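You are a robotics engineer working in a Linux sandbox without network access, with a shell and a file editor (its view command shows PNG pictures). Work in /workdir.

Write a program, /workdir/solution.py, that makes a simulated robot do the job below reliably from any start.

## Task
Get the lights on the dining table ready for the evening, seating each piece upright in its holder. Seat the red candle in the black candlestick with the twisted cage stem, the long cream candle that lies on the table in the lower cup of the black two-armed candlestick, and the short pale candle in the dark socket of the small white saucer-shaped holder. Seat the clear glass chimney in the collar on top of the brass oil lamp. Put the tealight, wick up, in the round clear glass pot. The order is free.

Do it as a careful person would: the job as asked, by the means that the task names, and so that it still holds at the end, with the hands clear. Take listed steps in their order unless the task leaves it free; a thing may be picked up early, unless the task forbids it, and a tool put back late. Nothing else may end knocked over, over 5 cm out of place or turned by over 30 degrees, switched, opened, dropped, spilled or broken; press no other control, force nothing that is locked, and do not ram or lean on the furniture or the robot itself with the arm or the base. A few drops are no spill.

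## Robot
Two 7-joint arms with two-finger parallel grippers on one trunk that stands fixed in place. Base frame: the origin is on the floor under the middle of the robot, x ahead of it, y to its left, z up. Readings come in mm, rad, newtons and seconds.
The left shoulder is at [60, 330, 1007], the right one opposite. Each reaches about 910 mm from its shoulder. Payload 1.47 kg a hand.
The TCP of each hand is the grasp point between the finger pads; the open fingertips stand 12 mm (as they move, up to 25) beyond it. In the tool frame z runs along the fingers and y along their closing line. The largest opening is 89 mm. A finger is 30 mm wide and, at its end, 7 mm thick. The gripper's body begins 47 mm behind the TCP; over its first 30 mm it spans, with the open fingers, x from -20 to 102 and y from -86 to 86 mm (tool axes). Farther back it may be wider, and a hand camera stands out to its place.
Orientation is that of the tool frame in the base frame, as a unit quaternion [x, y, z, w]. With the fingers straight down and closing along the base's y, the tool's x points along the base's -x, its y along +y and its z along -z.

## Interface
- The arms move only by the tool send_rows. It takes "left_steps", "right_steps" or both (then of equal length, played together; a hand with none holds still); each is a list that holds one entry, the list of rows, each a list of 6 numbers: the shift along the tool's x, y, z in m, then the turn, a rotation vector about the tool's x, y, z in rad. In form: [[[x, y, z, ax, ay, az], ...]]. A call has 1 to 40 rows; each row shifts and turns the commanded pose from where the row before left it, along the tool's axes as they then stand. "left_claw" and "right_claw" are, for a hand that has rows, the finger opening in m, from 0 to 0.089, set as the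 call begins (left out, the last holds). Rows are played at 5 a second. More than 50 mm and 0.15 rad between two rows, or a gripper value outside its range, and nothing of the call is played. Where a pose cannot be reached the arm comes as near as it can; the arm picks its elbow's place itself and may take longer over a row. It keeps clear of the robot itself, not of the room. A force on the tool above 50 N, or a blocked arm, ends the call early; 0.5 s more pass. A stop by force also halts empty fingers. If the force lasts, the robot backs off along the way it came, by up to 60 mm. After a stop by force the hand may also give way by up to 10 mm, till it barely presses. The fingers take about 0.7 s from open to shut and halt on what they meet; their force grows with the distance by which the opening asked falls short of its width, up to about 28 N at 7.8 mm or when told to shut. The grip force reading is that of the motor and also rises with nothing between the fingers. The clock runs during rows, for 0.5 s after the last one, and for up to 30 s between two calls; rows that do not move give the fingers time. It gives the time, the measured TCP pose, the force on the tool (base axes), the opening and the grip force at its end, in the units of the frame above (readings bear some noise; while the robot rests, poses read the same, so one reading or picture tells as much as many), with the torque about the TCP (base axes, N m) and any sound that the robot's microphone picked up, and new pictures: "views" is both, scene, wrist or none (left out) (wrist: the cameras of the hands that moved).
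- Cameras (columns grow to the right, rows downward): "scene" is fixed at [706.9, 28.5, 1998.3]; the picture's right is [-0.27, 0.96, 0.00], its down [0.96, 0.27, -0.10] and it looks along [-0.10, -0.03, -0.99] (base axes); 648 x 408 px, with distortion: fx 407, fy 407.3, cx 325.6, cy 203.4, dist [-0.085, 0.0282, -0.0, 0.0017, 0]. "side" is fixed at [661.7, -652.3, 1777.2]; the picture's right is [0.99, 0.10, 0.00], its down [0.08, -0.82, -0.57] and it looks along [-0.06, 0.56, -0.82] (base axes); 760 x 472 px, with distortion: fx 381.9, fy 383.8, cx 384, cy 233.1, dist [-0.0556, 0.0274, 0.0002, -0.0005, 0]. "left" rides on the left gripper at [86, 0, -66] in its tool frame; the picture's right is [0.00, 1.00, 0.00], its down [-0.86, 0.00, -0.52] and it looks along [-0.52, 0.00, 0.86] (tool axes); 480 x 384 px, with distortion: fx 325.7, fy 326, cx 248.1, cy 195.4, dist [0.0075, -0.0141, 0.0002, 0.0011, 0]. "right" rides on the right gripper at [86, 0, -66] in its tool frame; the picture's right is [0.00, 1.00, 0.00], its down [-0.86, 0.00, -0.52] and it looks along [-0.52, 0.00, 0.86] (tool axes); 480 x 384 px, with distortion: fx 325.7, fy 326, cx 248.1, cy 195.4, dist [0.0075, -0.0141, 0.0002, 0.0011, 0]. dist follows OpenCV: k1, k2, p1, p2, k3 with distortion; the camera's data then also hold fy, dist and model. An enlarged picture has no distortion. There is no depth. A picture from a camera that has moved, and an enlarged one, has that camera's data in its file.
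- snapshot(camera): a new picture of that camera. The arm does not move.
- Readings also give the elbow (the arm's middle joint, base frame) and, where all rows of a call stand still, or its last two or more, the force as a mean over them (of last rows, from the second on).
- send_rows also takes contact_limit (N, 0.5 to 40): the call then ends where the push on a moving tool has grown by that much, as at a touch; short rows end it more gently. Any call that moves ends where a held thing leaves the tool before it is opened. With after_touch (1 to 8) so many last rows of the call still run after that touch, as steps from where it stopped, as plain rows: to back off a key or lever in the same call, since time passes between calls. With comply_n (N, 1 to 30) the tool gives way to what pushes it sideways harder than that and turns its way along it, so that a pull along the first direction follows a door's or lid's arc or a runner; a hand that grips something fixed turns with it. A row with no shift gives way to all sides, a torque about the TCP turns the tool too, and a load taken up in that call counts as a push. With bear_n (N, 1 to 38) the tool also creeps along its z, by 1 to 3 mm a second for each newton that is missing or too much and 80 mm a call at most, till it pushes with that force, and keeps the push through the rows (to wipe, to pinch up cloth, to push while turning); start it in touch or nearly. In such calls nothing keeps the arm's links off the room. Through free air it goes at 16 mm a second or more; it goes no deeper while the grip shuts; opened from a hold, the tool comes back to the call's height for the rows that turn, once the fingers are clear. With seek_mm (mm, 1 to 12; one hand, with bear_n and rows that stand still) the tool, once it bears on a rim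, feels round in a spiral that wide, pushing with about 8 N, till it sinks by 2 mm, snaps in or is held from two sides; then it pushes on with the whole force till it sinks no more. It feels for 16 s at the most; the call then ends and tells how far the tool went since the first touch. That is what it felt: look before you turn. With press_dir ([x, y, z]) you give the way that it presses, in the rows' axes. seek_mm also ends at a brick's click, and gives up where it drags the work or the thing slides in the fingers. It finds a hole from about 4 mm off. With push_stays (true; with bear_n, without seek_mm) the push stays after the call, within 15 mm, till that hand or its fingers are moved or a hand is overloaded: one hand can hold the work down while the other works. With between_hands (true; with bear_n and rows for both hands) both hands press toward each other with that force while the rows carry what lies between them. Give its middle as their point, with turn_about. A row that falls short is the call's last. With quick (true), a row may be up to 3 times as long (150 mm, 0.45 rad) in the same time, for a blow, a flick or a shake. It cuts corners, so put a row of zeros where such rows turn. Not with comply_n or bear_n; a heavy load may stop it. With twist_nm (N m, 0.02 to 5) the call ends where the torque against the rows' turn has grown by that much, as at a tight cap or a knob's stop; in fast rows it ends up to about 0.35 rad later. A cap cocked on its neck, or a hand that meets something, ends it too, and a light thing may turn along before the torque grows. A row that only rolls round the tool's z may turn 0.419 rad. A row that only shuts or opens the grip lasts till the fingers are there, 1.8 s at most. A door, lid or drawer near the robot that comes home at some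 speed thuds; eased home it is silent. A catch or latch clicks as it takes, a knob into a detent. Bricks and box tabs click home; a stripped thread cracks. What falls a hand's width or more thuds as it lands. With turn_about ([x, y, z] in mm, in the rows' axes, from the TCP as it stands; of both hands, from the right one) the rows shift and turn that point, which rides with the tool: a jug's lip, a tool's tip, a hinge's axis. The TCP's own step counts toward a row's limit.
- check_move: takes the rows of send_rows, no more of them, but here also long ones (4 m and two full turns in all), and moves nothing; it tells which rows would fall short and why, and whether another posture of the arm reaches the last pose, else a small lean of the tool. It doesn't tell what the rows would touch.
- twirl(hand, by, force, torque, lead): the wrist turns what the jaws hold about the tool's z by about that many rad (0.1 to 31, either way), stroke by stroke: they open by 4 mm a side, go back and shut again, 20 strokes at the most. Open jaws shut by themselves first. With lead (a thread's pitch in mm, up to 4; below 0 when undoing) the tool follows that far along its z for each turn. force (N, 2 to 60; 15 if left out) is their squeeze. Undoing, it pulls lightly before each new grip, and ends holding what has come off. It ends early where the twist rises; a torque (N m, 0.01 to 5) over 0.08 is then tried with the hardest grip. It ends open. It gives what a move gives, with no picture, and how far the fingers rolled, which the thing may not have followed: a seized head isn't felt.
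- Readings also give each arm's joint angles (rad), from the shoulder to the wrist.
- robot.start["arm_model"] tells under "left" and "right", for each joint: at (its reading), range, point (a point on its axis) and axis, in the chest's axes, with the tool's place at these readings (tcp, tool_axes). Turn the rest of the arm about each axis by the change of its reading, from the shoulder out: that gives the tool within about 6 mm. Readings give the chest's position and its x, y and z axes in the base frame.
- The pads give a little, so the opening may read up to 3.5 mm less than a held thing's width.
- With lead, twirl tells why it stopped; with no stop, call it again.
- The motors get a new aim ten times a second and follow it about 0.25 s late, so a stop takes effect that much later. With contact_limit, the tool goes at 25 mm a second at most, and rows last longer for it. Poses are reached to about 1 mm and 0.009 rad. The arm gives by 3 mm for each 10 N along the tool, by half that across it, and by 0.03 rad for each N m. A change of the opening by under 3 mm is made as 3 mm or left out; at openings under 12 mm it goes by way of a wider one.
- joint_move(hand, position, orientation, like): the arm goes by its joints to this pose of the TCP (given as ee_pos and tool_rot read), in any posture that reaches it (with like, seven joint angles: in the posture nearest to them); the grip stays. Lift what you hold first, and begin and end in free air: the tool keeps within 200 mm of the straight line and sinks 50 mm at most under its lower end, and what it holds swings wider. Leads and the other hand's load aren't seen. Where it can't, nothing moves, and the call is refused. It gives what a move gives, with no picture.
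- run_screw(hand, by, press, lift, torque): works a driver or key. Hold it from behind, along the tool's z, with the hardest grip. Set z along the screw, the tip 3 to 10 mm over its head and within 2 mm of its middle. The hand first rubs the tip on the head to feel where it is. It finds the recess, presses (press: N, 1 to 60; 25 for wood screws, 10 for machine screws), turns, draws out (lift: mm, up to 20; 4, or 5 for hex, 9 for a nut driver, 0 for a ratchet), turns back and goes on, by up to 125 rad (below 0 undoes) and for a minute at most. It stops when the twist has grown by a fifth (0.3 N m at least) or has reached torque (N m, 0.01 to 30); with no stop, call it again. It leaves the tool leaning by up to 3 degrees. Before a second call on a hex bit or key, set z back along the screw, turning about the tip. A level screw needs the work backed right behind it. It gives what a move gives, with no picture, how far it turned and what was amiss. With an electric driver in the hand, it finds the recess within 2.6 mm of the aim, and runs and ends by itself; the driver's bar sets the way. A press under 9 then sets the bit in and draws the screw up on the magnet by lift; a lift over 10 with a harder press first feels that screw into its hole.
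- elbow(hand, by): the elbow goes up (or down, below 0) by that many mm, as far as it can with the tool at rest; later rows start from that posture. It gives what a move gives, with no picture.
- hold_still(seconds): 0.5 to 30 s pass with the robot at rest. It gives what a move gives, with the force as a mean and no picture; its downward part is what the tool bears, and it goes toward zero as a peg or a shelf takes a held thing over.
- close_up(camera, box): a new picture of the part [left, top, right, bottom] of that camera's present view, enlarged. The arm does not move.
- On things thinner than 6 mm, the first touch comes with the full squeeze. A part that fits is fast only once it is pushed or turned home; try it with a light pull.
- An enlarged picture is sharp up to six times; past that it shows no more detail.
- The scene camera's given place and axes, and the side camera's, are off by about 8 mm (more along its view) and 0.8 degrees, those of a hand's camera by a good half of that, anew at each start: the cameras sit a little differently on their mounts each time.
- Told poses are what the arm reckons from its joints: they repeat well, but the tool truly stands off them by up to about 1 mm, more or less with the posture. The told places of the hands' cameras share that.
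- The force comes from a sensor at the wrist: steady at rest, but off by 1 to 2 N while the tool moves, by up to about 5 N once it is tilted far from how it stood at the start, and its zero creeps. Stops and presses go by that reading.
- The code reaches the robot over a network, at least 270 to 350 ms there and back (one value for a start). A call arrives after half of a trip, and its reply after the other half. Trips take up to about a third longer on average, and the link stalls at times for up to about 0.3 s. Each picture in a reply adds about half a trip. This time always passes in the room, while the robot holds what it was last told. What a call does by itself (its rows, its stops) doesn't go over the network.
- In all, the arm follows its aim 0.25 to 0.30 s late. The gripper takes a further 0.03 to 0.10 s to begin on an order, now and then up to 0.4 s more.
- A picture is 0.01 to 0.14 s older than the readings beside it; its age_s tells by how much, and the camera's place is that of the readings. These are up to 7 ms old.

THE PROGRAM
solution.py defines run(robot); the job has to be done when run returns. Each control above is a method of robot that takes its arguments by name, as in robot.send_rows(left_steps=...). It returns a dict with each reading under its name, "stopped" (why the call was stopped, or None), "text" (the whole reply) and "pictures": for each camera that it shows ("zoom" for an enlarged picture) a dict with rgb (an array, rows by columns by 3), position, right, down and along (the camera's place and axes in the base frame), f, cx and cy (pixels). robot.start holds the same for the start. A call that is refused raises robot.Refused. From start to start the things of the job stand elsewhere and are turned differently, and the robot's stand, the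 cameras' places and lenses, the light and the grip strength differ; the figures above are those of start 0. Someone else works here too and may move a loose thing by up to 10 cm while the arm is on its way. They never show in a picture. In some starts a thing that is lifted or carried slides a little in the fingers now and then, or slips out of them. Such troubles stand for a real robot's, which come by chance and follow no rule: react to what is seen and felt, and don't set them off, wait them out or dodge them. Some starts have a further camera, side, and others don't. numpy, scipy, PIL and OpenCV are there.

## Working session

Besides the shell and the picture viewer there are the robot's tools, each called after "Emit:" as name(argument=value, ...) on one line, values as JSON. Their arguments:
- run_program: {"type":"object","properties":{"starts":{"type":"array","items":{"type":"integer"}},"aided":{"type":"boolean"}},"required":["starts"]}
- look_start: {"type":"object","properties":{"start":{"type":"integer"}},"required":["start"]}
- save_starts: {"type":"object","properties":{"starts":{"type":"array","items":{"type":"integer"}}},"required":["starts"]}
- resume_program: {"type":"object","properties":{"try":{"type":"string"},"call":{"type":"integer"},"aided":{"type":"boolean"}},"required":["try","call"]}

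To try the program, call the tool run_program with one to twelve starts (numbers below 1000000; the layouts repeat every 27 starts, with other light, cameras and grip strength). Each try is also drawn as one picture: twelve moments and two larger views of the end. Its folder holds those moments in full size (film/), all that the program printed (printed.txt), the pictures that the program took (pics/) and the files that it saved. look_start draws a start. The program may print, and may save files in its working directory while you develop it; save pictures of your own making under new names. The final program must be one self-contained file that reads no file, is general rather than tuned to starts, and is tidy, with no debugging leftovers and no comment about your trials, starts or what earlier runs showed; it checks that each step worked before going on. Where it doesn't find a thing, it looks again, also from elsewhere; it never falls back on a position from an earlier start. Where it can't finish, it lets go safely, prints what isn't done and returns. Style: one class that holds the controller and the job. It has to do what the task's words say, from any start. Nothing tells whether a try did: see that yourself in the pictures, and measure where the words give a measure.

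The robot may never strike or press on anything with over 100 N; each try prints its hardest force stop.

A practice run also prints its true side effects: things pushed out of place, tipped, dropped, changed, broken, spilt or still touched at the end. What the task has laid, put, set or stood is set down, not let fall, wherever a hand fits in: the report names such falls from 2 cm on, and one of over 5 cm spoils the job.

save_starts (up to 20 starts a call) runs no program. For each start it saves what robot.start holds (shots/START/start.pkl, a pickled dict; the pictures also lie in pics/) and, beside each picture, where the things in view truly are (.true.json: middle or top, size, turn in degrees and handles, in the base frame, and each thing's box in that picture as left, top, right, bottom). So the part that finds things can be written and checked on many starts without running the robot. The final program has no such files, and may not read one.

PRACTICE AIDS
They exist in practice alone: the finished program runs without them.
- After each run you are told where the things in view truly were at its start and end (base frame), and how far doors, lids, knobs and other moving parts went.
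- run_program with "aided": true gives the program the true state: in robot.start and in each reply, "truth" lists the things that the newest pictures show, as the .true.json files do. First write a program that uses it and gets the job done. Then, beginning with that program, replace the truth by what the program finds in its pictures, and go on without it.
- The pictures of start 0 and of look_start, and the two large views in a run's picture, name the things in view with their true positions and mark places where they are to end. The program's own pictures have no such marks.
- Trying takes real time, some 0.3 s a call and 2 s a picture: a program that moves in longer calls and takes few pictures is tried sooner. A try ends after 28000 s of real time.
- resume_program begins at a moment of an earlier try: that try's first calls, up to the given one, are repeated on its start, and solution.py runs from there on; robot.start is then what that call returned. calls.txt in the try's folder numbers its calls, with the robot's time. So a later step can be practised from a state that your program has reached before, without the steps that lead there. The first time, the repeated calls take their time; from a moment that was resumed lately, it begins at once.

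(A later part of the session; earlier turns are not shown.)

```bash
cd /workdir && ls && wc -l src/*.py && cat src/0head.py src/1kin.py
```

```text
__pycache__
a.txt
b.txt
base.py
build.py
cal.py
cal0.pkl
cal2.py
core.py
dev.py
ed.py
fing.pkl
fing.py
fing2.py
mj.py
mlib.py
mont.py
mset.pkl
mset.py
off.py
pics
prof.py
rec.py
replay.py
rp.py
runs
shots
show.py
showlog.py
solution.py
src
start0
stub.py
t1.py
t10.py
t11.py
t12.py
t13.py
t14.py
t15.py
t16.py
t17.py
t2.py
t3.py
t4.py
t5.py
t6.py
t7.py
t8.py
t9.py
tab.py
v
  134 src/0head.py
  240 src/1kin.py
   94 src/2move.py
   98 src/3a_view.py
  134 src/3b_cal.py
  355 src/3c_find.py
  132 src/3d_survey.py
  175 src/4plan.py
  225 src/5job.py
 1587 total
"""Seat three candles, a lamp chimney and a tealight in their holders.

Lengths are in mm and in the base frame unless a name says otherwise. A thing's
pose is the middle of its foot and the direction of its axis, from foot to top.
"""
from contextlib import suppress
from itertools import product

import cv2
import numpy as np
from scipy.optimize import least_squares
from scipy.sparse.csgraph import dijkstra
from scipy.spatial.transform import Rotation

UP = np.array([0.0, 0.0, 1.0])
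HANDS = ("left", "right")
OTHER = {"left": "right", "right": "left"}
MOST_SETBACKS = 6
POSE = ("foot", "axis", "way")
REST = np.array([0.0, -0.55, 0.0, 1.35, 0.0, 1.75, 0.0])
JOINT_WEIGHT = np.array([1.0, 1.2, 1.0, 1.0, 0.6, 0.6, 0.35])

# The hand camera's nominal place and axes (right, down, along) in the tool frame.
LENS = np.array([86.4, 0.0, -66.3])
LENS_AXES = np.array([[0.0, 1.0, 0.0], [-0.85599, 0.0, -0.517], [-0.517, 0.0, 0.85599]]).T
MOUNT_SPREAD = np.array([4.0, 4.0, 6.0, 0.006, 0.006, 0.006])
POSE_SPREAD = np.array([0.6, 0.6, 0.6, 0.0015, 0.0015, 0.0015])

# Each piece: its holder, length, largest radius and width where it is gripped; whether it is likelier to be
# found lying or standing; and the height of its middle and the slope of its axis when it lies.
CANDLE = dict(radius=11.0, width=22.0, rests=(True, False), lying=(11.0, 0.0))
PIECES = {
    "chimney": dict(holder="lamp", length=170.0, radius=35.0, width=46.0, rests=(False, True), lying=(30.0, -0.12)),
    "short candle": dict(CANDLE, holder="saucer", length=130.0),
    "red candle": dict(CANDLE, holder="twisted stick", length=200.0),
    "cream candle": dict(CANDLE, holder="twin stick", length=200.0),
    "tealight": dict(holder="pot", length=15.0, radius=18.5, width=37.0, rests=(False,)),
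}

# Each holder: the heights of its seat and of the rim round it, and the upright
# cylinders (radius, bottom, top) that enclose it.
HOLDERS = {
    "lamp": dict(seat=140.0, rim=152.0, bulk=[(57, 0, 113), (62, 113, 143), (36, 143, 167)]),
    "saucer": dict(seat=12.0, rim=36.5, bulk=[(80, 0, 44)]),
    "twisted stick": dict(seat=235.0, rim=252.5, bulk=[(71, 0, 25), (34, 25, 225), (57, 225, 253)]),
    "twin stick": dict(seat=246.0, rim=262.5, bulk=[(14, 25, 238), (43, 238, 263)]),
    "pot": dict(seat=8.0, rim=90.0, bulk=[(61, 0, 90)]),
}
TWIN_FOOT, TWIN_HIGH = 59.1, 94.9  # from the lower cup, along the stick's own direction

# Kinds of edge, and for each how the logarithm of (red, green, blue) steps from outside to inside,
# scaled so that a clear edge gives 1. Wax is a pale thing that may be seen against any background.
PALE, WAX, RED, BLACK, DARK, BRASS, GLASS, THICK_GLASS, THROUGH_GLASS = range(9)
STEPS = np.array([(0, 0, 1.8), (0, 0, 1.8), (3, -3, 0), (-2.5, 1.7, 0), (-4, 0, 0), (0, 0, 0),
                  (-11, 0, 0), (-5, 0, 0), (11, 0, 0)], np.float32)

# The visible parts of each thing, as turned shapes: kind of edge, profile of (radius, height), offset from the axis.
# A part without a kind only hides what is behind it.
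SHAPES = {
    "saucer": [(PALE, [(55.2, 11)], 0), (DARK, [(15.6, 12), (15.6, 36.5)], 0)],
    "twisted stick": [(BLACK, [(56.5, 240.5)], 0), (BLACK, [(70, 1.5)], 0),
                      (None, [(8, 10), (30, 150), (8, 240)], 0)],
    "twin stick": [(BLACK, [(42.5, 250)], 0), (BLACK, [(68, 1.5)], TWIN_FOOT), (BLACK, [(42.5, 438)], TWIN_HIGH),
                   (None, [(6, 50), (6, 250)], 0), (None, [(6, 50), (6, 438)], TWIN_HIGH)],
    "lamp": [(DARK, [(54, 0), (54, 3)], 0), (DARK, [(52, 58), (56, 86), (40, 112)], 0),
             (BRASS, [(34.5, 135), (34.5, 152)], 0), (BRASS, [(31, 152)], 0), (BRASS, [(6.5, 145), (6.5, 162)], 0)],
    "red candle": [(RED, [(10.5, 0), (10.5, 200)], 0)],
    "cream candle": [(PALE, [(10.5, 0), (10.5, 200)], 0)],
    "short candle": [(PALE, [(10.8, 0.5), (10.8, 123), (8, 130)], 0)],
    "tealight": [(PALE, [(17, 15)], 0)],
    "pot": [(GLASS, [(48, 0), (60, 90)], 0)],
    "chimney": [(THICK_GLASS, [(26.5, 0), (26.5, 15), (35, 43), (18.5, 92), (18, 170)], 0)],
}
# The score from which a thing counts as found, in the order of looking: what is plain to see comes first.
CLEAR = {"saucer": 0.5, "twisted stick": 0.45, "twin stick": 0.45, "lamp": 0.42, "red candle": 0.6,
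         "cream candle": 0.75, "short candle": 0.75, "tealight": 0.65, "pot": 0.42, "chimney": 0.52}
# Rims seen through glass: radius, height, the wall's slope, and whether that wall faces the camera.
GLASS_RIMS = {"pot": [(57.5, 90, 0.135, True), (45, 8, 0.135, False)],
              "chimney": [(17, 170, 0, True), (25.5, 0, 0, False)]}

# Survey views for the left hand, mirrored for the right: camera place, aim on the table, roll in degrees.
SURVEY = [((560, 180, 1350), (830, 200), 0), ((560, 120, 1160), (650, 140), -45), ((600, 330, 1160), (640, 330), 0),
          ((600, 340, 1160), (640, 350), 50), ((450, 380, 1130), (680, 310), 0)]
# How far those views are shifted for a first, second and third look.
SURVEY_SHIFTS = [(0, 0, 0), (70, -120, 50), (50, 100, 70)]
# Space that is kept out of until the things on the table have been found.
UNSEEN = [[(480, -2000, 0), (2000, 2000, 960)], [(730, -2000, 0), (2000, 2000, 1230)]]


def unit(v):
    v = np.asarray(v, float)
    return v / np.maximum(np.linalg.norm(v, axis=-1, keepdims=True), 1e-9)


def turned(rotvec):
    return Rotation.from_rotvec(rotvec).as_matrix()


def heading(angle):
    return np.array([np.cos(angle), np.sin(angle), 0.0])


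def tool_frame(z, x):
    z = unit(z)
    x = unit(x - z * np.dot(x, z))
    return np.column_stack([x, np.cross(z, x), z])


def fingertip(gap):
    """How far the fingertips stand beyond the TCP at this opening."""
    return np.interp(gap, [0, 22, 37, 54, 70, 89], [25.0, 25.0, 24.2, 22.0, 18.3, 12.0])


class TableLights:
    """The controller of the two arms and the job of seating the pieces."""

    def __init__(self, robot):
        self.robot = robot
        self.state = dict(robot.start)
        self.random = np.random.default_rng(0)
        self.arms = {hand: self.read_arm(hand) for hand in HANDS}
        self.table = 760.0
        self.table_edge = 480.0
        self.things = {}
        self.held = {hand: None for hand in HANDS}
        self.bias = {hand: (np.zeros(3), np.eye(3)) for hand in HANDS}
        self.mounts = {camera: np.zeros(6) for camera in (*HANDS, "scene")}
        self.edges = {name: self.edge_points(name) for name in SHAPES}
        self.handled = set()
        self.seated = set()
        self.doubted = set(CLEAR)
        self.setbacks = dict.fromkeys(PIECES, 0)
        self.lenses = {camera: self.make_view(camera, robot.start["pictures"][camera]) for camera in self.mounts}

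    # ---------------------------------------------------------------- kinematics

    def read_arm(self, hand):
        model = self.state["arm_model"][hand]
        chest = np.array(self.state["chest position"])
        axes = np.array(self.state["chest axes"]).T
        return dict(at=np.array(model["at"]), range=np.array(model["range"]),
                    point=np.array(model["point"]) @ axes.T + chest,
                    axis=unit(np.array(model["axis"]) @ axes.T),
                    tcp=axes @ model["tcp"] + chest, tool=axes @ np.array(model["tool_axes"]).T)

    def forward(self, hand, joints):
        """TCP, tool axes, joint points and joint axes for rows of joint angles."""
        arm = self.arms[hand]
        joints = np.atleast_2d(joints)
        turn, shift = np.tile(np.eye(3), (len(joints), 1, 1)), np.zeros((len(joints), 3))
        points, axes = [], []
        for point, axis, angle in zip(arm["point"], arm["axis"], (joints - arm["at"]).T):
            points.append(turn @ point + shift)
            axes.append(turn @ axis)
            turn = turn @ turned(angle[:, None] * axis)
            shift = points[-1] - turn @ point
        return turn @ arm["tcp"] + shift, turn @ arm["tool"], np.stack(points, 1), np.stack(axes, 1)

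    def inverse(self, hand, place, axes, seeds, steps=60):
        """Joint angles for rows of poses, and for each a cost that is infinite where it is out of reach."""
        low, high = self.arms[hand]["range"].T
        joints = np.array(seeds, float)
        for step in range(steps + 1):
            tcp, tool, points, hinges = self.forward(hand, joints)
            twist = Rotation.from_matrix(axes @ tool.transpose(0, 2, 1)).as_rotvec()
            error = np.hstack([(place - tcp) / 300, twist])
            jacobian = np.concatenate([np.cross(hinges, tcp[:, None] - points) / 300, hinges], 2)
            square = jacobian.transpose(0, 2, 1) @ jacobian
            cramp = np.maximum(joints - high + 0.45, 0) - np.maximum(low + 0.45 - joints, 0)
            if step == steps:
                break
            drift = -0.6 * cramp - (joints - REST) * [0.02, 0.03, 0.02, 0, 0.01, 0, 0]
            drift *= step < steps - 10
            wanted = error - np.einsum("nij,ni->nj", jacobian, drift)
            change = drift + (jacobian @ np.linalg.solve(square + 1e-3 * np.eye(6), wanted[..., None]))[..., 0]
            change /= np.maximum(1, np.abs(change).max(1, keepdims=True) / 0.35)
            joints = np.clip(joints + change, low + 0.06, high - 0.06)
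        agility = np.sqrt(np.abs(np.linalg.eigvalsh(square)[:, 0]))
        cost = (12 * (cramp ** 2).sum(1) + 12 * np.maximum(0.2 - agility, 0)
                + ((joints - REST) ** 2) @ [0.08, 0.15, 0.08, 0, 0.05, 0, 0])
        return joints, np.where((np.linalg.norm(error, axis=1) < 2e-3) & (agility > 0.04), cost, np.inf)

    def joints(self, hand):
        return np.array(self.state[hand + "_joint angles"])

    def pose(self, hand):
        """The tool's pose, made to agree with the place given with the hand's last picture."""
        offset, twist = self.bias[hand]
        return (self.state[hand + "_ee_pos"] + offset,
                twist @ Rotation.from_quat(self.state[hand + "_tool_rot"]).as_matrix())

    def gap(self, hand):
        return self.state[hand + "_finger_gap"]

    # ---------------------------------------------------------------- clearance

    def arm_spheres(self, hand, joints, gap, load):
        """Spheres round the arm, the gripper and its load; the first few are the fingertips."""
        tcp, tool, points, hinges = self.forward(hand, joints)
        tip, side, knuckle = fingertip(gap), gap / 2, 46 + 0.35 * gap
        half = [(8, side + 5, tip - 8, 9), (-8, side + 5, tip - 8, 9), (0, side + 6, tip - 24, 16),
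                (0, side + 10, tip - 42, 16), (0, knuckle, -38 - 0.33 * gap, 14), (0, 28, -72, 28),
                (0, 14, -105, 40)]
        local = [(x, s * y, z, r) for x, y, z, r in half for s in (1, -1)]
        local += [(0, 0, -72, 28), (0, 0, -145, 43), (0, 0, -190, 45), (0, 0, -240, 52),
                  (95, 0, -95, 22), (62, 0, -118, 14), (-48, 0, -111, 28)]
        if load is not None:
            piece = PIECES[load["name"]]
            radius = piece["radius"]
            for along in np.linspace(min(radius, piece["length"] / 2), piece["length"] - radius / 2, 9):
                slim = load["name"] == "chimney" and along > 80
                local.append((*(load["foot"] + along * load["axis"]), 21 if slim else radius + 1))
        local = np.array(local)
        centres = [tcp[:, None] + local[:, :3] @ tool.transpose(0, 2, 1)]
        radii = list(local[:, 3])
        shoulder, elbow, wrist = points[:, 1], points[:, 3], points[:, 5]
        forearm = hinges[:, 4] * np.sign(((wrist - elbow) * hinges[:, 4]).sum(1, keepdims=True))
        links = [(wrist + s * 35 * hinges[:, 5], 56) for s in (1, -1)]
        links += [(wrist - back * forearm, 60) for back in (70, 140, 210, 280)]
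        links += [(elbow + s * 35 * hinges[:, 3], 66) for s in (1, -1)]
        links += [(shoulder + part * (elbow - shoulder), 70) for part in (0, 0.35, 0.7)]
        centres.append(np.stack([centre for centre, _ in links], 1))
        return np.concatenate(centres, 1), np.array(radii + [radius for _, radius in links])

    def cylinders(self, name):
        """Upright cylinders (x, y, radius, bottom, top) that enclose a thing."""
        foot, axis = self.things[name]["foot"], self.things[name]["axis"]
        if name in HOLDERS:
            parts = [(foot, *part) for part in HOLDERS[name]["bulk"]]
            if name == "twin stick":
                way = self.things[name]["way"]
                parts += [(foot + TWIN_FOOT * way, 69, 0, 100), (foot + TWIN_HIGH * way, 18, 25, 425),
                          (foot + TWIN_HIGH * way, 44, 425, 455)]
        elif axis[2] > 0.999:
            parts = [(foot, PIECES[name]["radius"] + 1, 0, PIECES[name]["length"] + 8)]
        else:
            radius = PIECES[name]["radius"]
            parts = [(foot + along * axis, radius + 2, -radius, radius)
                     for along in np.linspace(5, PIECES[name]["length"], 12)]
        return [(at[0], at[1], radius, at[2] + bottom, at[2] + top) for at, radius, bottom, top in parts]

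    def room_boxes(self):
        """The table, the robot's trunk, the chairs' backs and the ends of the table, which are kept out of."""
        edge, top = self.table_edge, self.table
        return np.array([[(edge, -2000, top - 120), (2000, 2000, top)],
                         [(-160, -490, 0), (190, 490, 760)],
                         [(-170, -50, 0), (-40, 50, 2000)],
                         [(330, 440, 0), (520, 2000, top + 160)],
                         [(330, -2000, 0), (520, -520, top + 160)],
                         [(900, -2000, 0), (2000, -600, 2000)],
                         *([] if self.things else UNSEEN)], float)

    def distance_to(self, names, points):
        """How far each point is from the nearest of these things."""
        parts = [part for name in names for part in self.cylinders(name)]
        if not parts:
            return np.full(points.shape[:-1], np.inf)
        x, y, radius, bottom, top = np.array(parts).T
        beside = np.hypot(points[..., :1] - x, points[..., 1:2] - y) - radius
        beyond = np.maximum(bottom - points[..., 2:], points[..., 2:] - top)
        return np.hypot(np.maximum(beside, 0), np.maximum(beyond, 0)).min(-1)

    def standing(self, *but):
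        """The names of the things that no hand holds."""
        carried = [load["name"] for load in self.held.values() if load]
        return [name for name in self.things if name not in (*carried, *but)]

    def clearance(self, hand, joints, gap=None, load="held", skip=None, touch=None):
        """For rows of joint angles, the least distance of arm and load from anything else.

        The thing named by skip does not count; the fingers and the load may meet the one named by touch.
        """
        load = self.held[hand] if isinstance(load, str) else load
        centres, radii = self.arm_spheres(hand, joints, self.gap(hand) if gap is None else gap, load)
        working = np.r_[0:8, 21:len(radii) - 11]
        boxes = self.room_boxes()
        outside = np.maximum(boxes[:, 0] - centres[:, :, None], centres[:, :, None] - boxes[:, 1])
        distance = np.linalg.norm(np.maximum(outside, 0), axis=3)
        if touch:
            distance[:, working, 0] = np.inf
        names = self.standing(skip, touch, load and load["name"])
        distance = np.minimum(distance.min(2), self.distance_to(names, centres))
        if touch in self.things and touch != skip:
            touched = self.distance_to([touch], centres)
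            touched[:, working] = np.inf
            distance = np.minimum(distance, touched)
        other = OTHER[hand]
        theirs, their_radii = self.arm_spheres(other, self.joints(other), self.gap(other), self.held[other])
        between = np.linalg.norm(centres[:, :, None] - theirs[0, 8:], axis=3) - their_radii[8:] - 20
        distance = np.minimum(distance, between.min(2)) - radii
        own = np.linalg.norm(centres[:, :-11, None] - centres[:, None, -8:], axis=3) - radii[-8:] - radii[:-11, None]
        own[:, 15:18, :3] = np.inf
        return np.minimum(distance.min(1), own.min((1, 2)) + 15)

    def postures(self, hand, poses, near=None, **room):
        """For each pose the best joint angles, preferably near the given ones, and their cost."""
        near = self.joints(hand) if near is None else near
        seeds = [near] + [(swing, 0.1, -0.6 * swing, 1.6, 0, 1.0, roll)
                          for swing in (-0.7, 0.7) for roll in (-2.4, 0, 2.4)]
        count = len(seeds)
        place = np.repeat([pose[0] for pose in poses], count, 0)
        axes = np.repeat([pose[1] for pose in poses], count, 0)
        joints, cost = self.inverse(hand, place, axes, np.tile(seeds, (len(poses), 1)))
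        free = np.full(len(joints), -np.inf)
        reached = np.isfinite(cost)
        if reached.any():
            free[reached] = self.clearance(hand, joints[reached], **room)
        cost = np.where(free > 2, cost + np.maximum(25 - free, 0) * 0.08, np.inf)
        cost += 0.25 * np.linalg.norm((joints - near) * JOINT_WEIGHT, axis=1)
        best = cost.reshape(-1, count).argmin(1) + count * np.arange(len(poses))
        return joints[best], cost[best]

    def line_is_free(self, hand, joints, start, end, margin=2.0, **room):
        """Whether the tool can go straight from one pose to another, beginning near these joint angles."""
        parts = np.linspace(0, 1, int(np.linalg.norm(end[0] - start[0]) / 15) + 2)
        twist = Rotation.from_matrix(start[1].T @ end[1]).as_rotvec()
        place = start[0] + parts[:, None] * (end[0] - start[0])
        axes = start[1] @ turned(parts[:, None] * twist)
        path, cost = self.inverse(hand, place, axes, np.tile(joints, (len(parts), 1)), steps=20)
        return bool(np.isfinite(cost).all() and np.abs(np.diff(path, axis=0)).max() < 0.4
                    and self.clearance(hand, path, **room).min() > margin)

    def find_path(self, hand, goal, margin, over_table):
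        """Joint-space waypoints to the goal through a small random road map, or None."""
        start, load = self.joints(hand), self.held[hand]
        ends = np.array([start, goal])
        end_room = self.clearance(hand, ends)

        def allowed(joints):
            away = np.linalg.norm((joints[:, None] - ends) * JOINT_WEIGHT, axis=2)
            good = self.clearance(hand, joints) > np.minimum(margin, (end_room - 3 + 40 * away).min(1))
            if load and over_table:
                tcp, tool = self.forward(hand, np.vstack([ends, joints]))[:2]
                middle = tcp + tool @ (load["foot"] + load["axis"] * PIECES[load["name"]]["length"] / 2)
                rise = (tool @ load["axis"])[:, 2]
                good &= middle[2:, 0] > min(self.table_edge + 40, middle[:2, 0].min() - 8)
                good &= middle[2:, 2] < middle[:2, 2].max() + 70
                good &= rise[2:] > rise[:2].min() - 0.12
            return good

        def passable(a, b):
            joints = np.linspace(a, b, int(np.abs((b - a) * JOINT_WEIGHT).max() / 0.025) + 3)
            tcp = self.forward(hand, joints)[0]
            bow = np.linalg.norm(tcp - np.linspace(tcp[0], tcp[-1], len(tcp)), axis=1).max()
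            return bow < 150 and tcp[:, 2].min() > min(tcp[0, 2], tcp[-1, 2]) - 35 and allowed(joints[1:-1]).all()

        if passable(start, goal):
            return [goal]
        low, high = self.arms[hand]["range"].T
        count = 400
        nodes = start + self.random.uniform(-0.05, 1.05, (count, 1)).clip(0, 1) * (goal - start)
        nodes += self.random.uniform(0, 1, (count, 1)) ** 3 * (REST - nodes) * [1, 1, 1, 1, 0.5, 0.5, 0]
        nodes += self.random.normal(size=(count, 7)) * self.random.uniform(0.03, 0.35, (count, 1))
        nodes = np.clip(nodes, low + 0.15, high - 0.15)
        nodes = np.vstack([ends, nodes[allowed(nodes)][:150]])
        length = np.linalg.norm((nodes[:, None] - nodes) * JOINT_WEIGHT, axis=2)
        length = length + 0.15 * length ** 2 + 0.25
        checked = set()
        for _ in range(500):
            total, before = dijkstra(length, indices=0, return_predecessors=True)
            if not np.isfinite(total[1]):
                break
            route = [1]
            while route[0] != 0:
                route.insert(0, before[route[0]])
            for a, b in zip(route, route[1:]):
                if (a, b) not in checked and not passable(nodes[a], nodes[b]):
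                    length[a, b] = length[b, a] = 0
                    break
                checked.add((a, b))
            else:
                return list(nodes[route[1:]])
        return None
```

```bash
cd /workdir && cat src/2move.py src/4plan.py
```

```text
    # ---------------------------------------------------------------- moving

    def call(self, control, **arguments):
        """Use one of the robot's controls and keep its readings."""
        try:
            reply = getattr(self.robot, control)(**arguments)
        except self.robot.Refused as refusal:
            raise RuntimeError(f"{control} was refused: {refusal}") from refusal
        self.state.update(reply)
        return reply

    def check_hold(self, hand):
        """Notice when the load has left the fingers."""
        load = self.held[hand]
        if load and self.gap(hand) < 0.5 * load["width"]:
            self.held[hand] = None
            self.things.pop(load["name"])
            self.doubted.add(load["name"])
            raise RuntimeError(f"the {load['name']} slipped out of the fingers")

    def travel(self, hand, goal, pose=None):
        """Go through free air to these joint angles, ending exactly at the pose if one is given."""
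        for margin, over_table in ((30, True), (15, True), (20, False), (8, False)):
            path = self.find_path(hand, goal, margin, over_table)
            if path is not None:
                break
        else:
            raise RuntimeError(f"there is no free way for the {hand} arm")
        splits = 0
        while path:
            tcp, tool = (part[0] for part in self.forward(hand, path[0])[:2])
            if pose is not None and len(path) == 1:
                tcp, tool = pose
            try:
                reply = self.call("joint_move", hand=hand, position=tcp.tolist(), like=path[0].tolist(),
                                  orientation=Rotation.from_matrix(tool).as_quat().tolist())
            except RuntimeError:
                if splits == 6:
                    raise
                splits += 1
                path.insert(0, (self.joints(hand) + path[0]) / 2)
                continue
            path.pop(0)
            self.check_hold(hand)
            if reply["stopped"]:
                raise RuntimeError(f"the {hand} arm was stopped: {reply['stopped']}")

    def travel_to(self, hand, pose, near):
        """Go through free air to a pose, in the posture that is nearest to these joint angles."""
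        joints, cost = self.inverse(hand, pose[0][None], pose[1][None], [near])
        if not np.isfinite(cost[0]):
            raise RuntimeError(f"the {hand} arm cannot reach its goal")
        self.travel(hand, joints[0], pose)

    def shift(self, hand, legs, twist=(0, 0, 0), **options):
        """Move the tool by (vector, row length) legs while it turns by a base-frame rotation vector."""
        axes = self.pose(hand)[1]
        steps = []
        for vector, row in legs:
            count = int(np.ceil(max(np.linalg.norm(vector) / row, np.linalg.norm(twist) / len(legs) / 0.08, 1)))
            steps += [np.asarray(vector, float) / count] * count
        turn = axes.T @ twist / len(steps)
        rows = []
        for step in steps:
            rows.append([*(axes.T @ step / 1000).tolist(), *turn.tolist()])
            axes = axes @ turned(turn)
        for first in range(0, len(rows), 40):
            reply = self.call("send_rows", **{hand + "_steps": [rows[first:first + 40]]}, **options)
            self.check_hold(hand)
            if reply["stopped"]:
                return reply["stopped"]
        return None

    def glide(self, hand, pose, row=20.0, **options):
        """Move the tool straight to a pose; gives the reason if it was stopped."""
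        tcp, axes = self.pose(hand)
        twist = Rotation.from_matrix(pose[1] @ axes.T).as_rotvec()
        return self.shift(hand, [(pose[0] - tcp, row)], twist, **options)

    def glide_freely(self, hand, pose, row=12.0):
        """Glide where nothing should be in the way."""
        stopped = self.glide(hand, pose, row, contact_limit=8)
        if stopped:
            raise RuntimeError(f"the {hand} hand met something: {stopped}")

    def set_fingers(self, hand, gap):
        self.call("send_rows", **{hand + "_steps": [[[0.0] * 6] * 3], hand + "_claw": gap / 1000})

    def park(self, hand):
        goal = REST + [-0.15, 0, 0, 0, 0, 0, 0]
        goal[6] = np.clip(self.joints(hand)[6], -2, 2)
        if np.abs(self.joints(hand) - goal).max() > 0.1:
            self.travel(hand, goal)

    # ---------------------------------------------------------------- planning

    def grasp(self, name, thing, style):
        """The tool pose on a piece for a style of grasp: (lean toward the foot, distance from it, heading).

        On a lying piece the heading is 0 for the camera on the foot's side, or half a turn for the other side.
        """
        lean, along, angle = style
        foot, axis = thing["foot"], thing["axis"]
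        if name == "tealight":
            axes = tool_frame(np.cos(lean) * heading(angle) - np.sin(lean) * UP, UP + heading(angle))
            return foot + along * UP - axes @ [-11, 0, fingertip(37)], axes
        inward, camera_side = (heading(angle), -axis) if axis[2] > 0.7 else (-UP, -np.cos(angle) * axis)
        axes = tool_frame(np.cos(lean) * tool_frame(axis, inward)[:, 0] - np.sin(lean) * axis, camera_side)
        tcp = foot + along * axis - 6 * axes[:, 2]
        corner = tcp[2] + fingertip(PIECES[name]["width"]) * axes[2, 2] - 15 * abs(axes[2, 0])
        return tcp + max(self.table + 2 - corner, 0) / axes[2, 2] * axes[:, 2] if corner < self.table + 2 else tcp, axes

    def grasp_styles(self, name, thing):
        """Ways to take a piece for seating it, grouped by how it then sits in the hand, each group with a cost."""
        if name == "tealight":
            choices = [(68, 5, 0), (60, 5, 0.5), (52, 5, 1.2), (44, 5, 2), (36, 5, 3), (28, 5, 4)]
        elif name == "chimney":
            choices = [(42, 120, 0), (32, 120, 0.4), (50, 130, 0.6), (20, 125, 1)]
        else:
            choices = [(35, 75, 0), (28, 75, 0.2), (35, 60, 0.7), (20, 75, 0.8), (28, 100, 1.5)]
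        headings = np.radians(np.arange(-75, 76, 15)) if thing["axis"][2] > 0.7 else [0.0]
        return [(cost, [(np.radians(lean), along, angle) for angle in headings]) for lean, along, cost in choices]

    @staticmethod
    def load_in(name, thing, pose):
        """The piece as a load of a hand that grips it at this pose."""
        tcp, axes = pose
        return dict(name=name, foot=axes.T @ (thing["foot"] - tcp), axis=axes.T @ thing["axis"],
                    width=PIECES[name]["width"])

    @staticmethod
    def holding(load, foot, axis, toward):
        """The tool pose that holds the load at this foot and axis, with the fingers pointing that way."""
        axes = tool_frame(axis, toward) @ tool_frame(load["axis"], UP).T
        return foot - axes @ load["foot"], axes

    def seat_of(self, name):
        holder = PIECES[name]["holder"]
        return self.things[holder]["foot"] + HOLDERS[holder]["seat"] * UP

    def over_rim(self, load, angle, height, back=0.0):
        """The tool pose that holds the load upright over its holder's rim, pointing along a heading."""
        holder = PIECES[load["name"]]["holder"]
        back -= 10 * (holder == "pot")
        foot = self.things[holder]["foot"] + (HOLDERS[holder]["rim"] + height) * UP - back * heading(angle)
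        return self.holding(load, foot, UP, heading(angle))

    def plan_seating(self, hand, load, near):
        """(cost, heading, joint angles over the rim) of the best way to seat a load, or None."""
        holder = PIECES[load["name"]]["holder"]
        outward = self.things[holder]["foot"] - self.arms[hand]["point"][0]
        angles = np.arctan2(outward[1], outward[0]) + np.radians(np.arange(-48, 49, 8))
        room = dict(gap=load["width"] + 16, load=load, touch=holder, skip="pot" if holder == "pot" else None)
        depth = 55 if holder == "pot" else HOLDERS[holder]["rim"] - HOLDERS[holder]["seat"] + 3
        above = [self.over_rim(load, angle, 25) for angle in angles]
        joints, cost = self.postures(hand, above, near, **room)
        if holder != "pot":
            sight = self.things[holder]["foot"] - self.arms[OTHER[hand]]["point"][0]
            cost += 2 * np.maximum(0.8 - np.abs(angles - np.arctan2(sight[1], sight[0])), 0)
        for best in np.argsort(cost)[:6]:
            ends = self.over_rim(load, angles[best], -depth), self.over_rim(load, angles[best], 40, 70)
            if np.isfinite(cost[best]) and all(self.line_is_free(hand, joints[best], above[best], end, **room)
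                                               for end in ends):
                return cost[best], angles[best], joints[best]
        return None

    def plan_taking(self, hand, name, thing, styles):
        """(cost, style, joint angles at the grasp) of the best of these grasps, or None."""
        poses = [self.grasp(name, thing, style) for style in styles]
        room = dict(gap=PIECES[name]["width"] + 22, load=None, skip=name, touch=name)
        joints, cost = self.postures(hand, poses, REST, **room)
        for best in np.argsort(cost)[:4]:
            if np.isfinite(cost[best]) and self.line_is_free(
                    hand, joints[best], poses[best], self.hover(name, thing, poses[best]), **room):
                return cost[best], styles[best], joints[best]
        return None

    @staticmethod
    def hover(name, thing, pose, part=1.0):
        """The pose from which a grasp is approached, or a part of the way there."""
        tcp, axes = pose
        upright = name != "tealight" and thing["axis"][2] > 0.7
        return tcp + part * (-130 * axes[:, 2] if upright else 90 * unit(UP - 0.6 * axes[:, 2])), axes

    def plan_direct(self, name, thing):
        """The best (cost, hand, style, joint angles) to take a piece so that it can be seated, or None."""
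        plans = []
        for hand, (extra, styles) in product(HANDS, self.grasp_styles(name, thing)):
            if plans and extra > min(plan[0] for plan in plans):
                continue
            taking = self.plan_taking(hand, name, thing, styles)
            seating = taking and self.plan_seating(
                hand, self.load_in(name, thing, self.grasp(name, thing, taking[1])), taking[2])
            if seating:
                plans.append((extra + taking[0] + seating[0], hand, *taking[1:]))
        return min(plans, key=lambda plan: plan[0], default=None)

    def plan_rest(self, hand, load, near, lying):
        """(cost, thing, pose, joint angles) to put a load on the table where it is easy to take for seating."""
        name = load["name"]
        places = self.table_points((self.table_edge + 65, -420), (self.table_edge + 260, 430), 40).reshape(-1, 3)
        turns = np.radians(np.arange(0, 360, 45) if lying else [-30, 30])
        feet, axes, ways = self.resting(name, np.repeat(places, len(turns), 0), np.tile(turns, len(places)), lying)
        points = feet[:, None] + np.linspace(0, PIECES[name]["length"], 9)[:, None] * axes[:, None]
        free = self.distance_to(self.standing(name), points).min(1) - PIECES[name]["radius"]
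        free = np.minimum(free, points[..., 0].min(1) - self.table_edge - 25)
        things = [dict(zip(POSE, pose)) for pose, room in zip(zip(feet, axes, ways), free) if room > 25]
        if not things:
            return None
        poses = [self.holding(load, thing["foot"], thing["axis"], -UP if lying else thing["way"]) for thing in things]
        now = self.forward(hand, near)
        effort = [np.linalg.norm(tcp - now[0][0]) / 300 + Rotation.from_matrix(now[1][0].T @ tool).magnitude() / 1.5
                  for tcp, tool in poses]
        chosen = np.argsort(effort)[:60]
        room = dict(gap=load["width"] + 16, load=load, touch=name)
        joints, cost = self.postures(hand, [poses[k] for k in chosen], near, **room)
        cost += np.take(effort, chosen) / 2
        again = np.full(len(chosen), 8.0)
        style = self.grasp_styles(name, things[0])[0][1]
        grasps = [self.grasp(name, things[k], style[len(style) // 2]) for k in chosen]
        for taker in HANDS if PIECES[name]["holder"] in self.things else ():
            if self.plan_seating(taker, self.load_in(name, things[chosen[0]], grasps[0]), REST):
                again = np.minimum(again, self.postures(taker, grasps, REST, gap=load["width"] + 22, load=None,
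                                                        skip=name, touch=name)[1])
        for best in np.argsort(cost + 1.5 * again)[:6]:
            tcp, tool = poses[chosen[best]]
            if np.isfinite(cost[best]) and self.line_is_free(hand, joints[best], (tcp, tool), (tcp + 80 * UP, tool),
                                                             **room):
                return cost[best] + again[best], things[chosen[best]], (tcp, tool), joints[best]
        return None

    def plan_relay(self, name, thing):
        """The best (cost, hand, style, joint angles) to take a lying piece only to lay it down elsewhere."""
        length = PIECES[name]["length"]
        alongs = [120] if name == "chimney" else length * np.array([0.5, 0.35, 0.65])
        styles = [(np.radians(lean), along, np.pi * (lean < 0)) for lean in (5, 20, -5, -20) for along in alongs]
        plans = []
        for hand in HANDS:
            taking = self.plan_taking(hand, name, thing, styles)
            rest = taking and self.plan_rest(
                hand, self.load_in(name, thing, self.grasp(name, thing, taking[1])), taking[2], True)
            if rest:
                plans.append((taking[0] + rest[0], hand, *taking[1:]))
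        return min(plans, key=lambda plan: plan[0], default=None)

    def plan_watching(self, hand, angle):
        """Joint angles from which the other hand's camera sees a hand's load and its holder from the side."""
        load, watcher = self.held[hand], OTHER[hand]
        holder = PIECES[load["name"]]["holder"]
        rim = self.things[holder]["foot"] + HOLDERS[holder]["rim"] * UP
        arm, radii = self.arm_spheres(hand, self.joints(hand), self.gap(hand), None)
        poses, extra = [], []
        for swing, dip, distance, down in product((45, 60, 75, 90, 105), (22, 35, 48), (300, 400, 520), (UP, -UP)):
            way = heading(angle + np.radians(swing if watcher == "right" else -swing))
            at = rim + 60 * UP + distance * (np.sin(np.radians(dip)) * UP - np.cos(np.radians(dip)) * way)
            targets = rim + np.array([0, 50, 140])[:, None, None] * UP
            lines = targets + np.linspace(65 / distance, 1, 25)[:, None] * (at - targets)
            open_air = np.minimum(self.distance_to(self.standing(), lines),
                                  (np.linalg.norm(lines[:, :, None] - arm[0], axis=3) - radii).min(2)).min(1)
            poses.append(self.camera_pose(at, rim + 60 * UP, down))
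            extra.append(((swing - 90) / 35) ** 2 + ((dip - 32) / 25) ** 2 + distance / 400
                         + np.maximum(25 - open_air, 0) @ [0.08, 0.08, 0.03])
        order = np.argsort(extra)
        joints, cost = self.postures(watcher, [poses[k] for k in order])
        cost += np.take(extra, order)
        if not np.isfinite(cost.min()):
            raise RuntimeError(f"the {watcher} hand finds no place to watch from")
        return joints[cost.argmin()]
```

```bash
cd /workdir && cat src/5job.py
```

```text
    # ---------------------------------------------------------------- the job

    def take(self, name, hand, style, joints):
        """Grip a piece and lift it; gives False, with the hand clear, if the piece has been moved meanwhile."""
        def grasp():
            return self.grasp(name, self.things[name], style)

        width = PIECES[name]["width"]
        self.set_fingers(hand, width + 22)
        self.travel_to(hand, self.hover(name, self.things[name], grasp()), joints)
        views = self.overview()
        self.watch(views)
        if self.relocate(name, [self.photograph(hand), *views], hand):
            return False
        self.glide_freely(hand, self.hover(name, self.things[name], grasp(), 0.45))
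        if self.relocate(name, [self.photograph(hand)], hand):
            self.withdraw(hand)
            return False
        self.glide_freely(hand, self.hover(name, self.things[name], grasp(), 0.1), row=5)
        if self.glide(hand, grasp(), row=1.5, contact_limit=4):
            if np.linalg.norm(self.pose(hand)[0] - grasp()[0]) > 6:
                raise RuntimeError(f"the fingers were stopped short of the {name}")
            self.shift(hand, [(2.5 * UP, 2.5)])
        self.set_fingers(hand, 0)
        if not 0.7 * width < self.gap(hand) < width + 8:
            self.set_fingers(hand, width + 22)
            raise RuntimeError(f"the fingers did not get the {name}")
        load = self.load_in(name, self.things[name], self.pose(hand))
        self.held[hand] = dict(load, foot=load["foot"] * (1, 0, 1), axis=unit(load["axis"] * (1, 0, 1)),
                               width=self.gap(hand))
        self.handled.add(name)
        self.shift(hand, [(6 * UP, 3), (40 * UP, 10)])
        return True

    def release(self, hand, thing):
        """Open the fingers on a load that rests in this pose, and draw them away."""
        load, self.held[hand] = self.held[hand], None
        name = load["name"]
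        self.things[name] = thing
        self.set_fingers(hand, load["width"] + (8 if name == "tealight" else 18))
        tcp, axes = self.pose(hand)
        away = UP if name == "tealight" or thing["axis"][2] < 0.7 else -axes[:, 2]
        self.shift(hand, [(20 * away, 5), (75 * away, 12)])

    def lay_down(self, hand):
        """Put the load on a free part of the table."""
        load = self.held[hand]
        lying = "candle" in load["name"] or self.carried(hand)["axis"][2] < 0.5
        plan = self.plan_rest(hand, load, self.joints(hand), lying)
        if not plan:
            raise RuntimeError(f"there is no place to put the {load['name']} down")
        _, thing, (tcp, axes), joints = plan
        self.travel_to(hand, (tcp + 45 * UP, axes), joints)
        if self.shift(hand, [(-35 * UP, 5), (-15 * UP, 1.5)], contact_limit=3):
            self.shift(hand, [(1.5 * UP, 1.5)])
        self.release(hand, thing)

    def lower(self, hand):
        """Lower the load till it or the hand bears on something; gives how far its foot then is over its seat."""
        name = self.held[hand]["name"]
        height = self.carried(hand)["foot"][2] - self.seat_of(name)[2]
        quick = max(height - 45, 0)
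        if not self.shift(hand, [(-quick * UP, 4), ((quick - height - 9) * UP, 1.5)], contact_limit=3):
            self.shift(hand, [((height + 9) * UP, 5)], contact_limit=8)
            raise RuntimeError(f"the {name} meets no seat")
        return self.carried(hand)["foot"][2] - self.seat_of(name)[2]

    def side_view(self, hand, name):
        """An enlarged view from a hand of a holder's top and the space over it."""
        return self.photograph(hand, [self.seat_of(name) + height * UP + corner
                                      for height in (-15, PIECES[name]["length"] + 55) for corner in 70 * self.ring(8)])

    def line_up(self, hand, angle):
        """Bring a long piece upright just over its socket, by eye; gives the tool's pose for that."""
        load = self.held[hand]
        name = load["name"]
        for _ in range(5):
            if not self.measure(hand, [self.photograph(hand), self.side_view(OTHER[hand], name)]):
                raise RuntimeError(f"the {name} and its holder are not seen together")
            tcp, axes = self.over_rim(load, angle, 14 if name == "chimney" else 8)
            off = self.carried(hand)["foot"] - self.carried(hand, (tcp, axes))["foot"]
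            if np.hypot(*off[:2]) < 3.5 and abs(off[2]) < 5 and self.carried(hand)["axis"][2] > 0.9993:
                return tcp, axes
            if off[2] < 0:
                self.shift(hand, [(-off[2] * UP, 5)], contact_limit=8)
            self.glide_freely(hand, (tcp + 12 * UP * (np.hypot(*off[:2]) > 15), axes), row=5)
        raise RuntimeError(f"the {name} does not line up with its holder")

    def insert(self, hand, angle):
        """Lower a long piece to its seat, trying again a little aside where it meets the rim."""
        load = self.held[hand]
        holder, across = HOLDERS[PIECES[load["name"]]["holder"]], np.cross(UP, heading(angle))
        for ahead, aside in ((0, 0), (0, 0), (1, 0), (-1, 0), (0, 1), (0, -1)):
            tcp, axes = self.line_up(hand, angle)
            self.glide_freely(hand, (tcp + 2 * (ahead * heading(angle) + aside * across), axes), row=2)
            if self.lower(hand) < 0.55 * (holder["rim"] - holder["seat"]):
                return
            self.shift(hand, [(max(self.over_rim(load, angle, 8)[0][2] - self.pose(hand)[0][2], 4) * UP, 3)])
        raise RuntimeError(f"the {load['name']} does not go into its holder")

    def seat(self, hand):
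        """Seat the load in its holder and see that it stands there; leaves it held if the holder has moved."""
        load, watcher = self.held[hand], OTHER[hand]
        name = load["name"]
        holder = PIECES[name]["holder"]
        plan = self.plan_seating(hand, load, self.joints(hand))
        if not plan:
            self.setbacks[name] += 1
            self.lay_down(hand)
            return
        _, angle, joints = plan
        self.travel_to(hand, self.over_rim(load, angle, 40, 70), joints)
        views = self.overview()
        self.watch(views)
        if self.relocate(holder, [self.photograph(hand), *views], hand):
            return
        self.glide_freely(hand, self.over_rim(load, angle, 28))
        if name == "tealight":
            if self.relocate(holder, [self.photograph(hand)], hand):
                return
            self.glide_freely(hand, self.over_rim(load, angle, 10))
            if self.lower(hand) > 46:
                raise RuntimeError("the hand does not get deep enough into the pot")
        else:
            self.travel(watcher, self.plan_watching(hand, angle))
            self.insert(hand, angle)
        self.shift(hand, [((3 if name == "tealight" else 1) * UP, 1)])
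        self.release(hand, dict(foot=self.seat_of(name), axis=UP, way=UP))
        others = self.overview() if name == "tealight" else [self.side_view(watcher, name)]
        self.confirm(name, [self.photograph(hand), *others], hand)

    def confirm(self, name, views, hand):
        """See that a piece stands upright in its holder."""
        thing = self.find_in_holder(name, views, hand)
        if not thing:
            self.doubted.add(name)
            raise RuntimeError(f"the {name} is not seen in its holder")
        self.put(name, thing)
        self.judge(name)
        if name not in self.seated:
            raise RuntimeError(f"the {name} leans in its holder")

    def withdraw(self, hand):
        """Draw a hand that is close to something back to where there is room."""
        tcp, axes = self.pose(hand)
        if self.clearance(hand, self.joints(hand))[0] > 25:
            return
        ends = [(tcp + 80 * unit(way), axes) for way in (UP, UP - axes[:, 2], -axes[:, 2])]
        joints, cost = self.inverse(hand, *map(np.array, zip(*ends)), [self.joints(hand)] * len(ends))
        room = np.where(np.isfinite(cost), self.clearance(hand, joints), -np.inf)
        self.glide(hand, ends[0 if self.held[hand] else room.argmax()], row=5, contact_limit=8)

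    def pick_up(self, name):
        """Take a piece so that it can be seated, or else move it to where it can be taken so."""
        for hand in HANDS:
            self.park(hand)
        self.watch(self.overview())
        thing = self.things[name]
        plan, relay = self.plan_direct(name, thing), None
        if thing["axis"][2] < 0.7 and (not plan or plan[0] > 4):
            relay = self.plan_relay(name, thing)
            if relay and plan and relay[0] > plan[0] - 1:
                relay = None
        if not (plan or relay):
            self.setbacks[name] += MOST_SETBACKS // 2
            raise RuntimeError("no hand can take it and seat it")
        _, hand, style, joints = relay or plan
        if self.take(name, hand, style, joints) and relay:
            self.setbacks[name] += 1
            self.lay_down(hand)

    def step(self, name):
        """Bring one piece a step nearer to its seat."""
        wanted = {name, PIECES[name]["holder"]}
        hand = next((hand for hand, load in self.held.items() if load), None)
        if hand and self.held[hand]["name"] != name:
            self.lay_down(hand)
        elif self.doubted & wanted:
            self.look_around(wanted)
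            if self.doubted & wanted:
                self.setbacks[name] = MOST_SETBACKS
                raise RuntimeError("not found: " + ", ".join(self.doubted & wanted))
        elif hand:
            self.park(OTHER[hand])
            self.seat(hand)
        else:
            self.pick_up(name)

    def attempt(self, action, *arguments):
        """Carry out an action; gives False, with the hands drawn back, if it goes wrong."""
        try:
            action(*arguments)
            return True
        except RuntimeError as trouble:
            print("Setback:", trouble)
        for hand in HANDS:
            with suppress(RuntimeError):
                self.withdraw(hand)
        return False

    def let_go(self):
        """Put down whatever is still held, and take both hands clear."""
        for hand in HANDS:
            for _ in range(4):
                if self.held[hand]:
                    self.attempt(self.park, OTHER[hand])
                    self.attempt(self.lay_down, hand)
        for hand in HANDS:
            self.attempt(self.park, hand)

    def run(self):
        if self.attempt(self.look_around, CLEAR):
            for _ in range(1):
                for name in PIECES:
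                    self.setbacks[name] = 0
                    for _ in range(4 * MOST_SETBACKS):
                        if name not in self.seated and self.setbacks[name] < MOST_SETBACKS:
                            self.setbacks[name] += not self.attempt(self.step, name)
        self.let_go()
        left = [name for name in PIECES if name not in self.seated]
        print("Not seated: " + ", ".join(left) if left else "All five pieces are seated.")


def run(robot):
    TableLights(robot).run()
```

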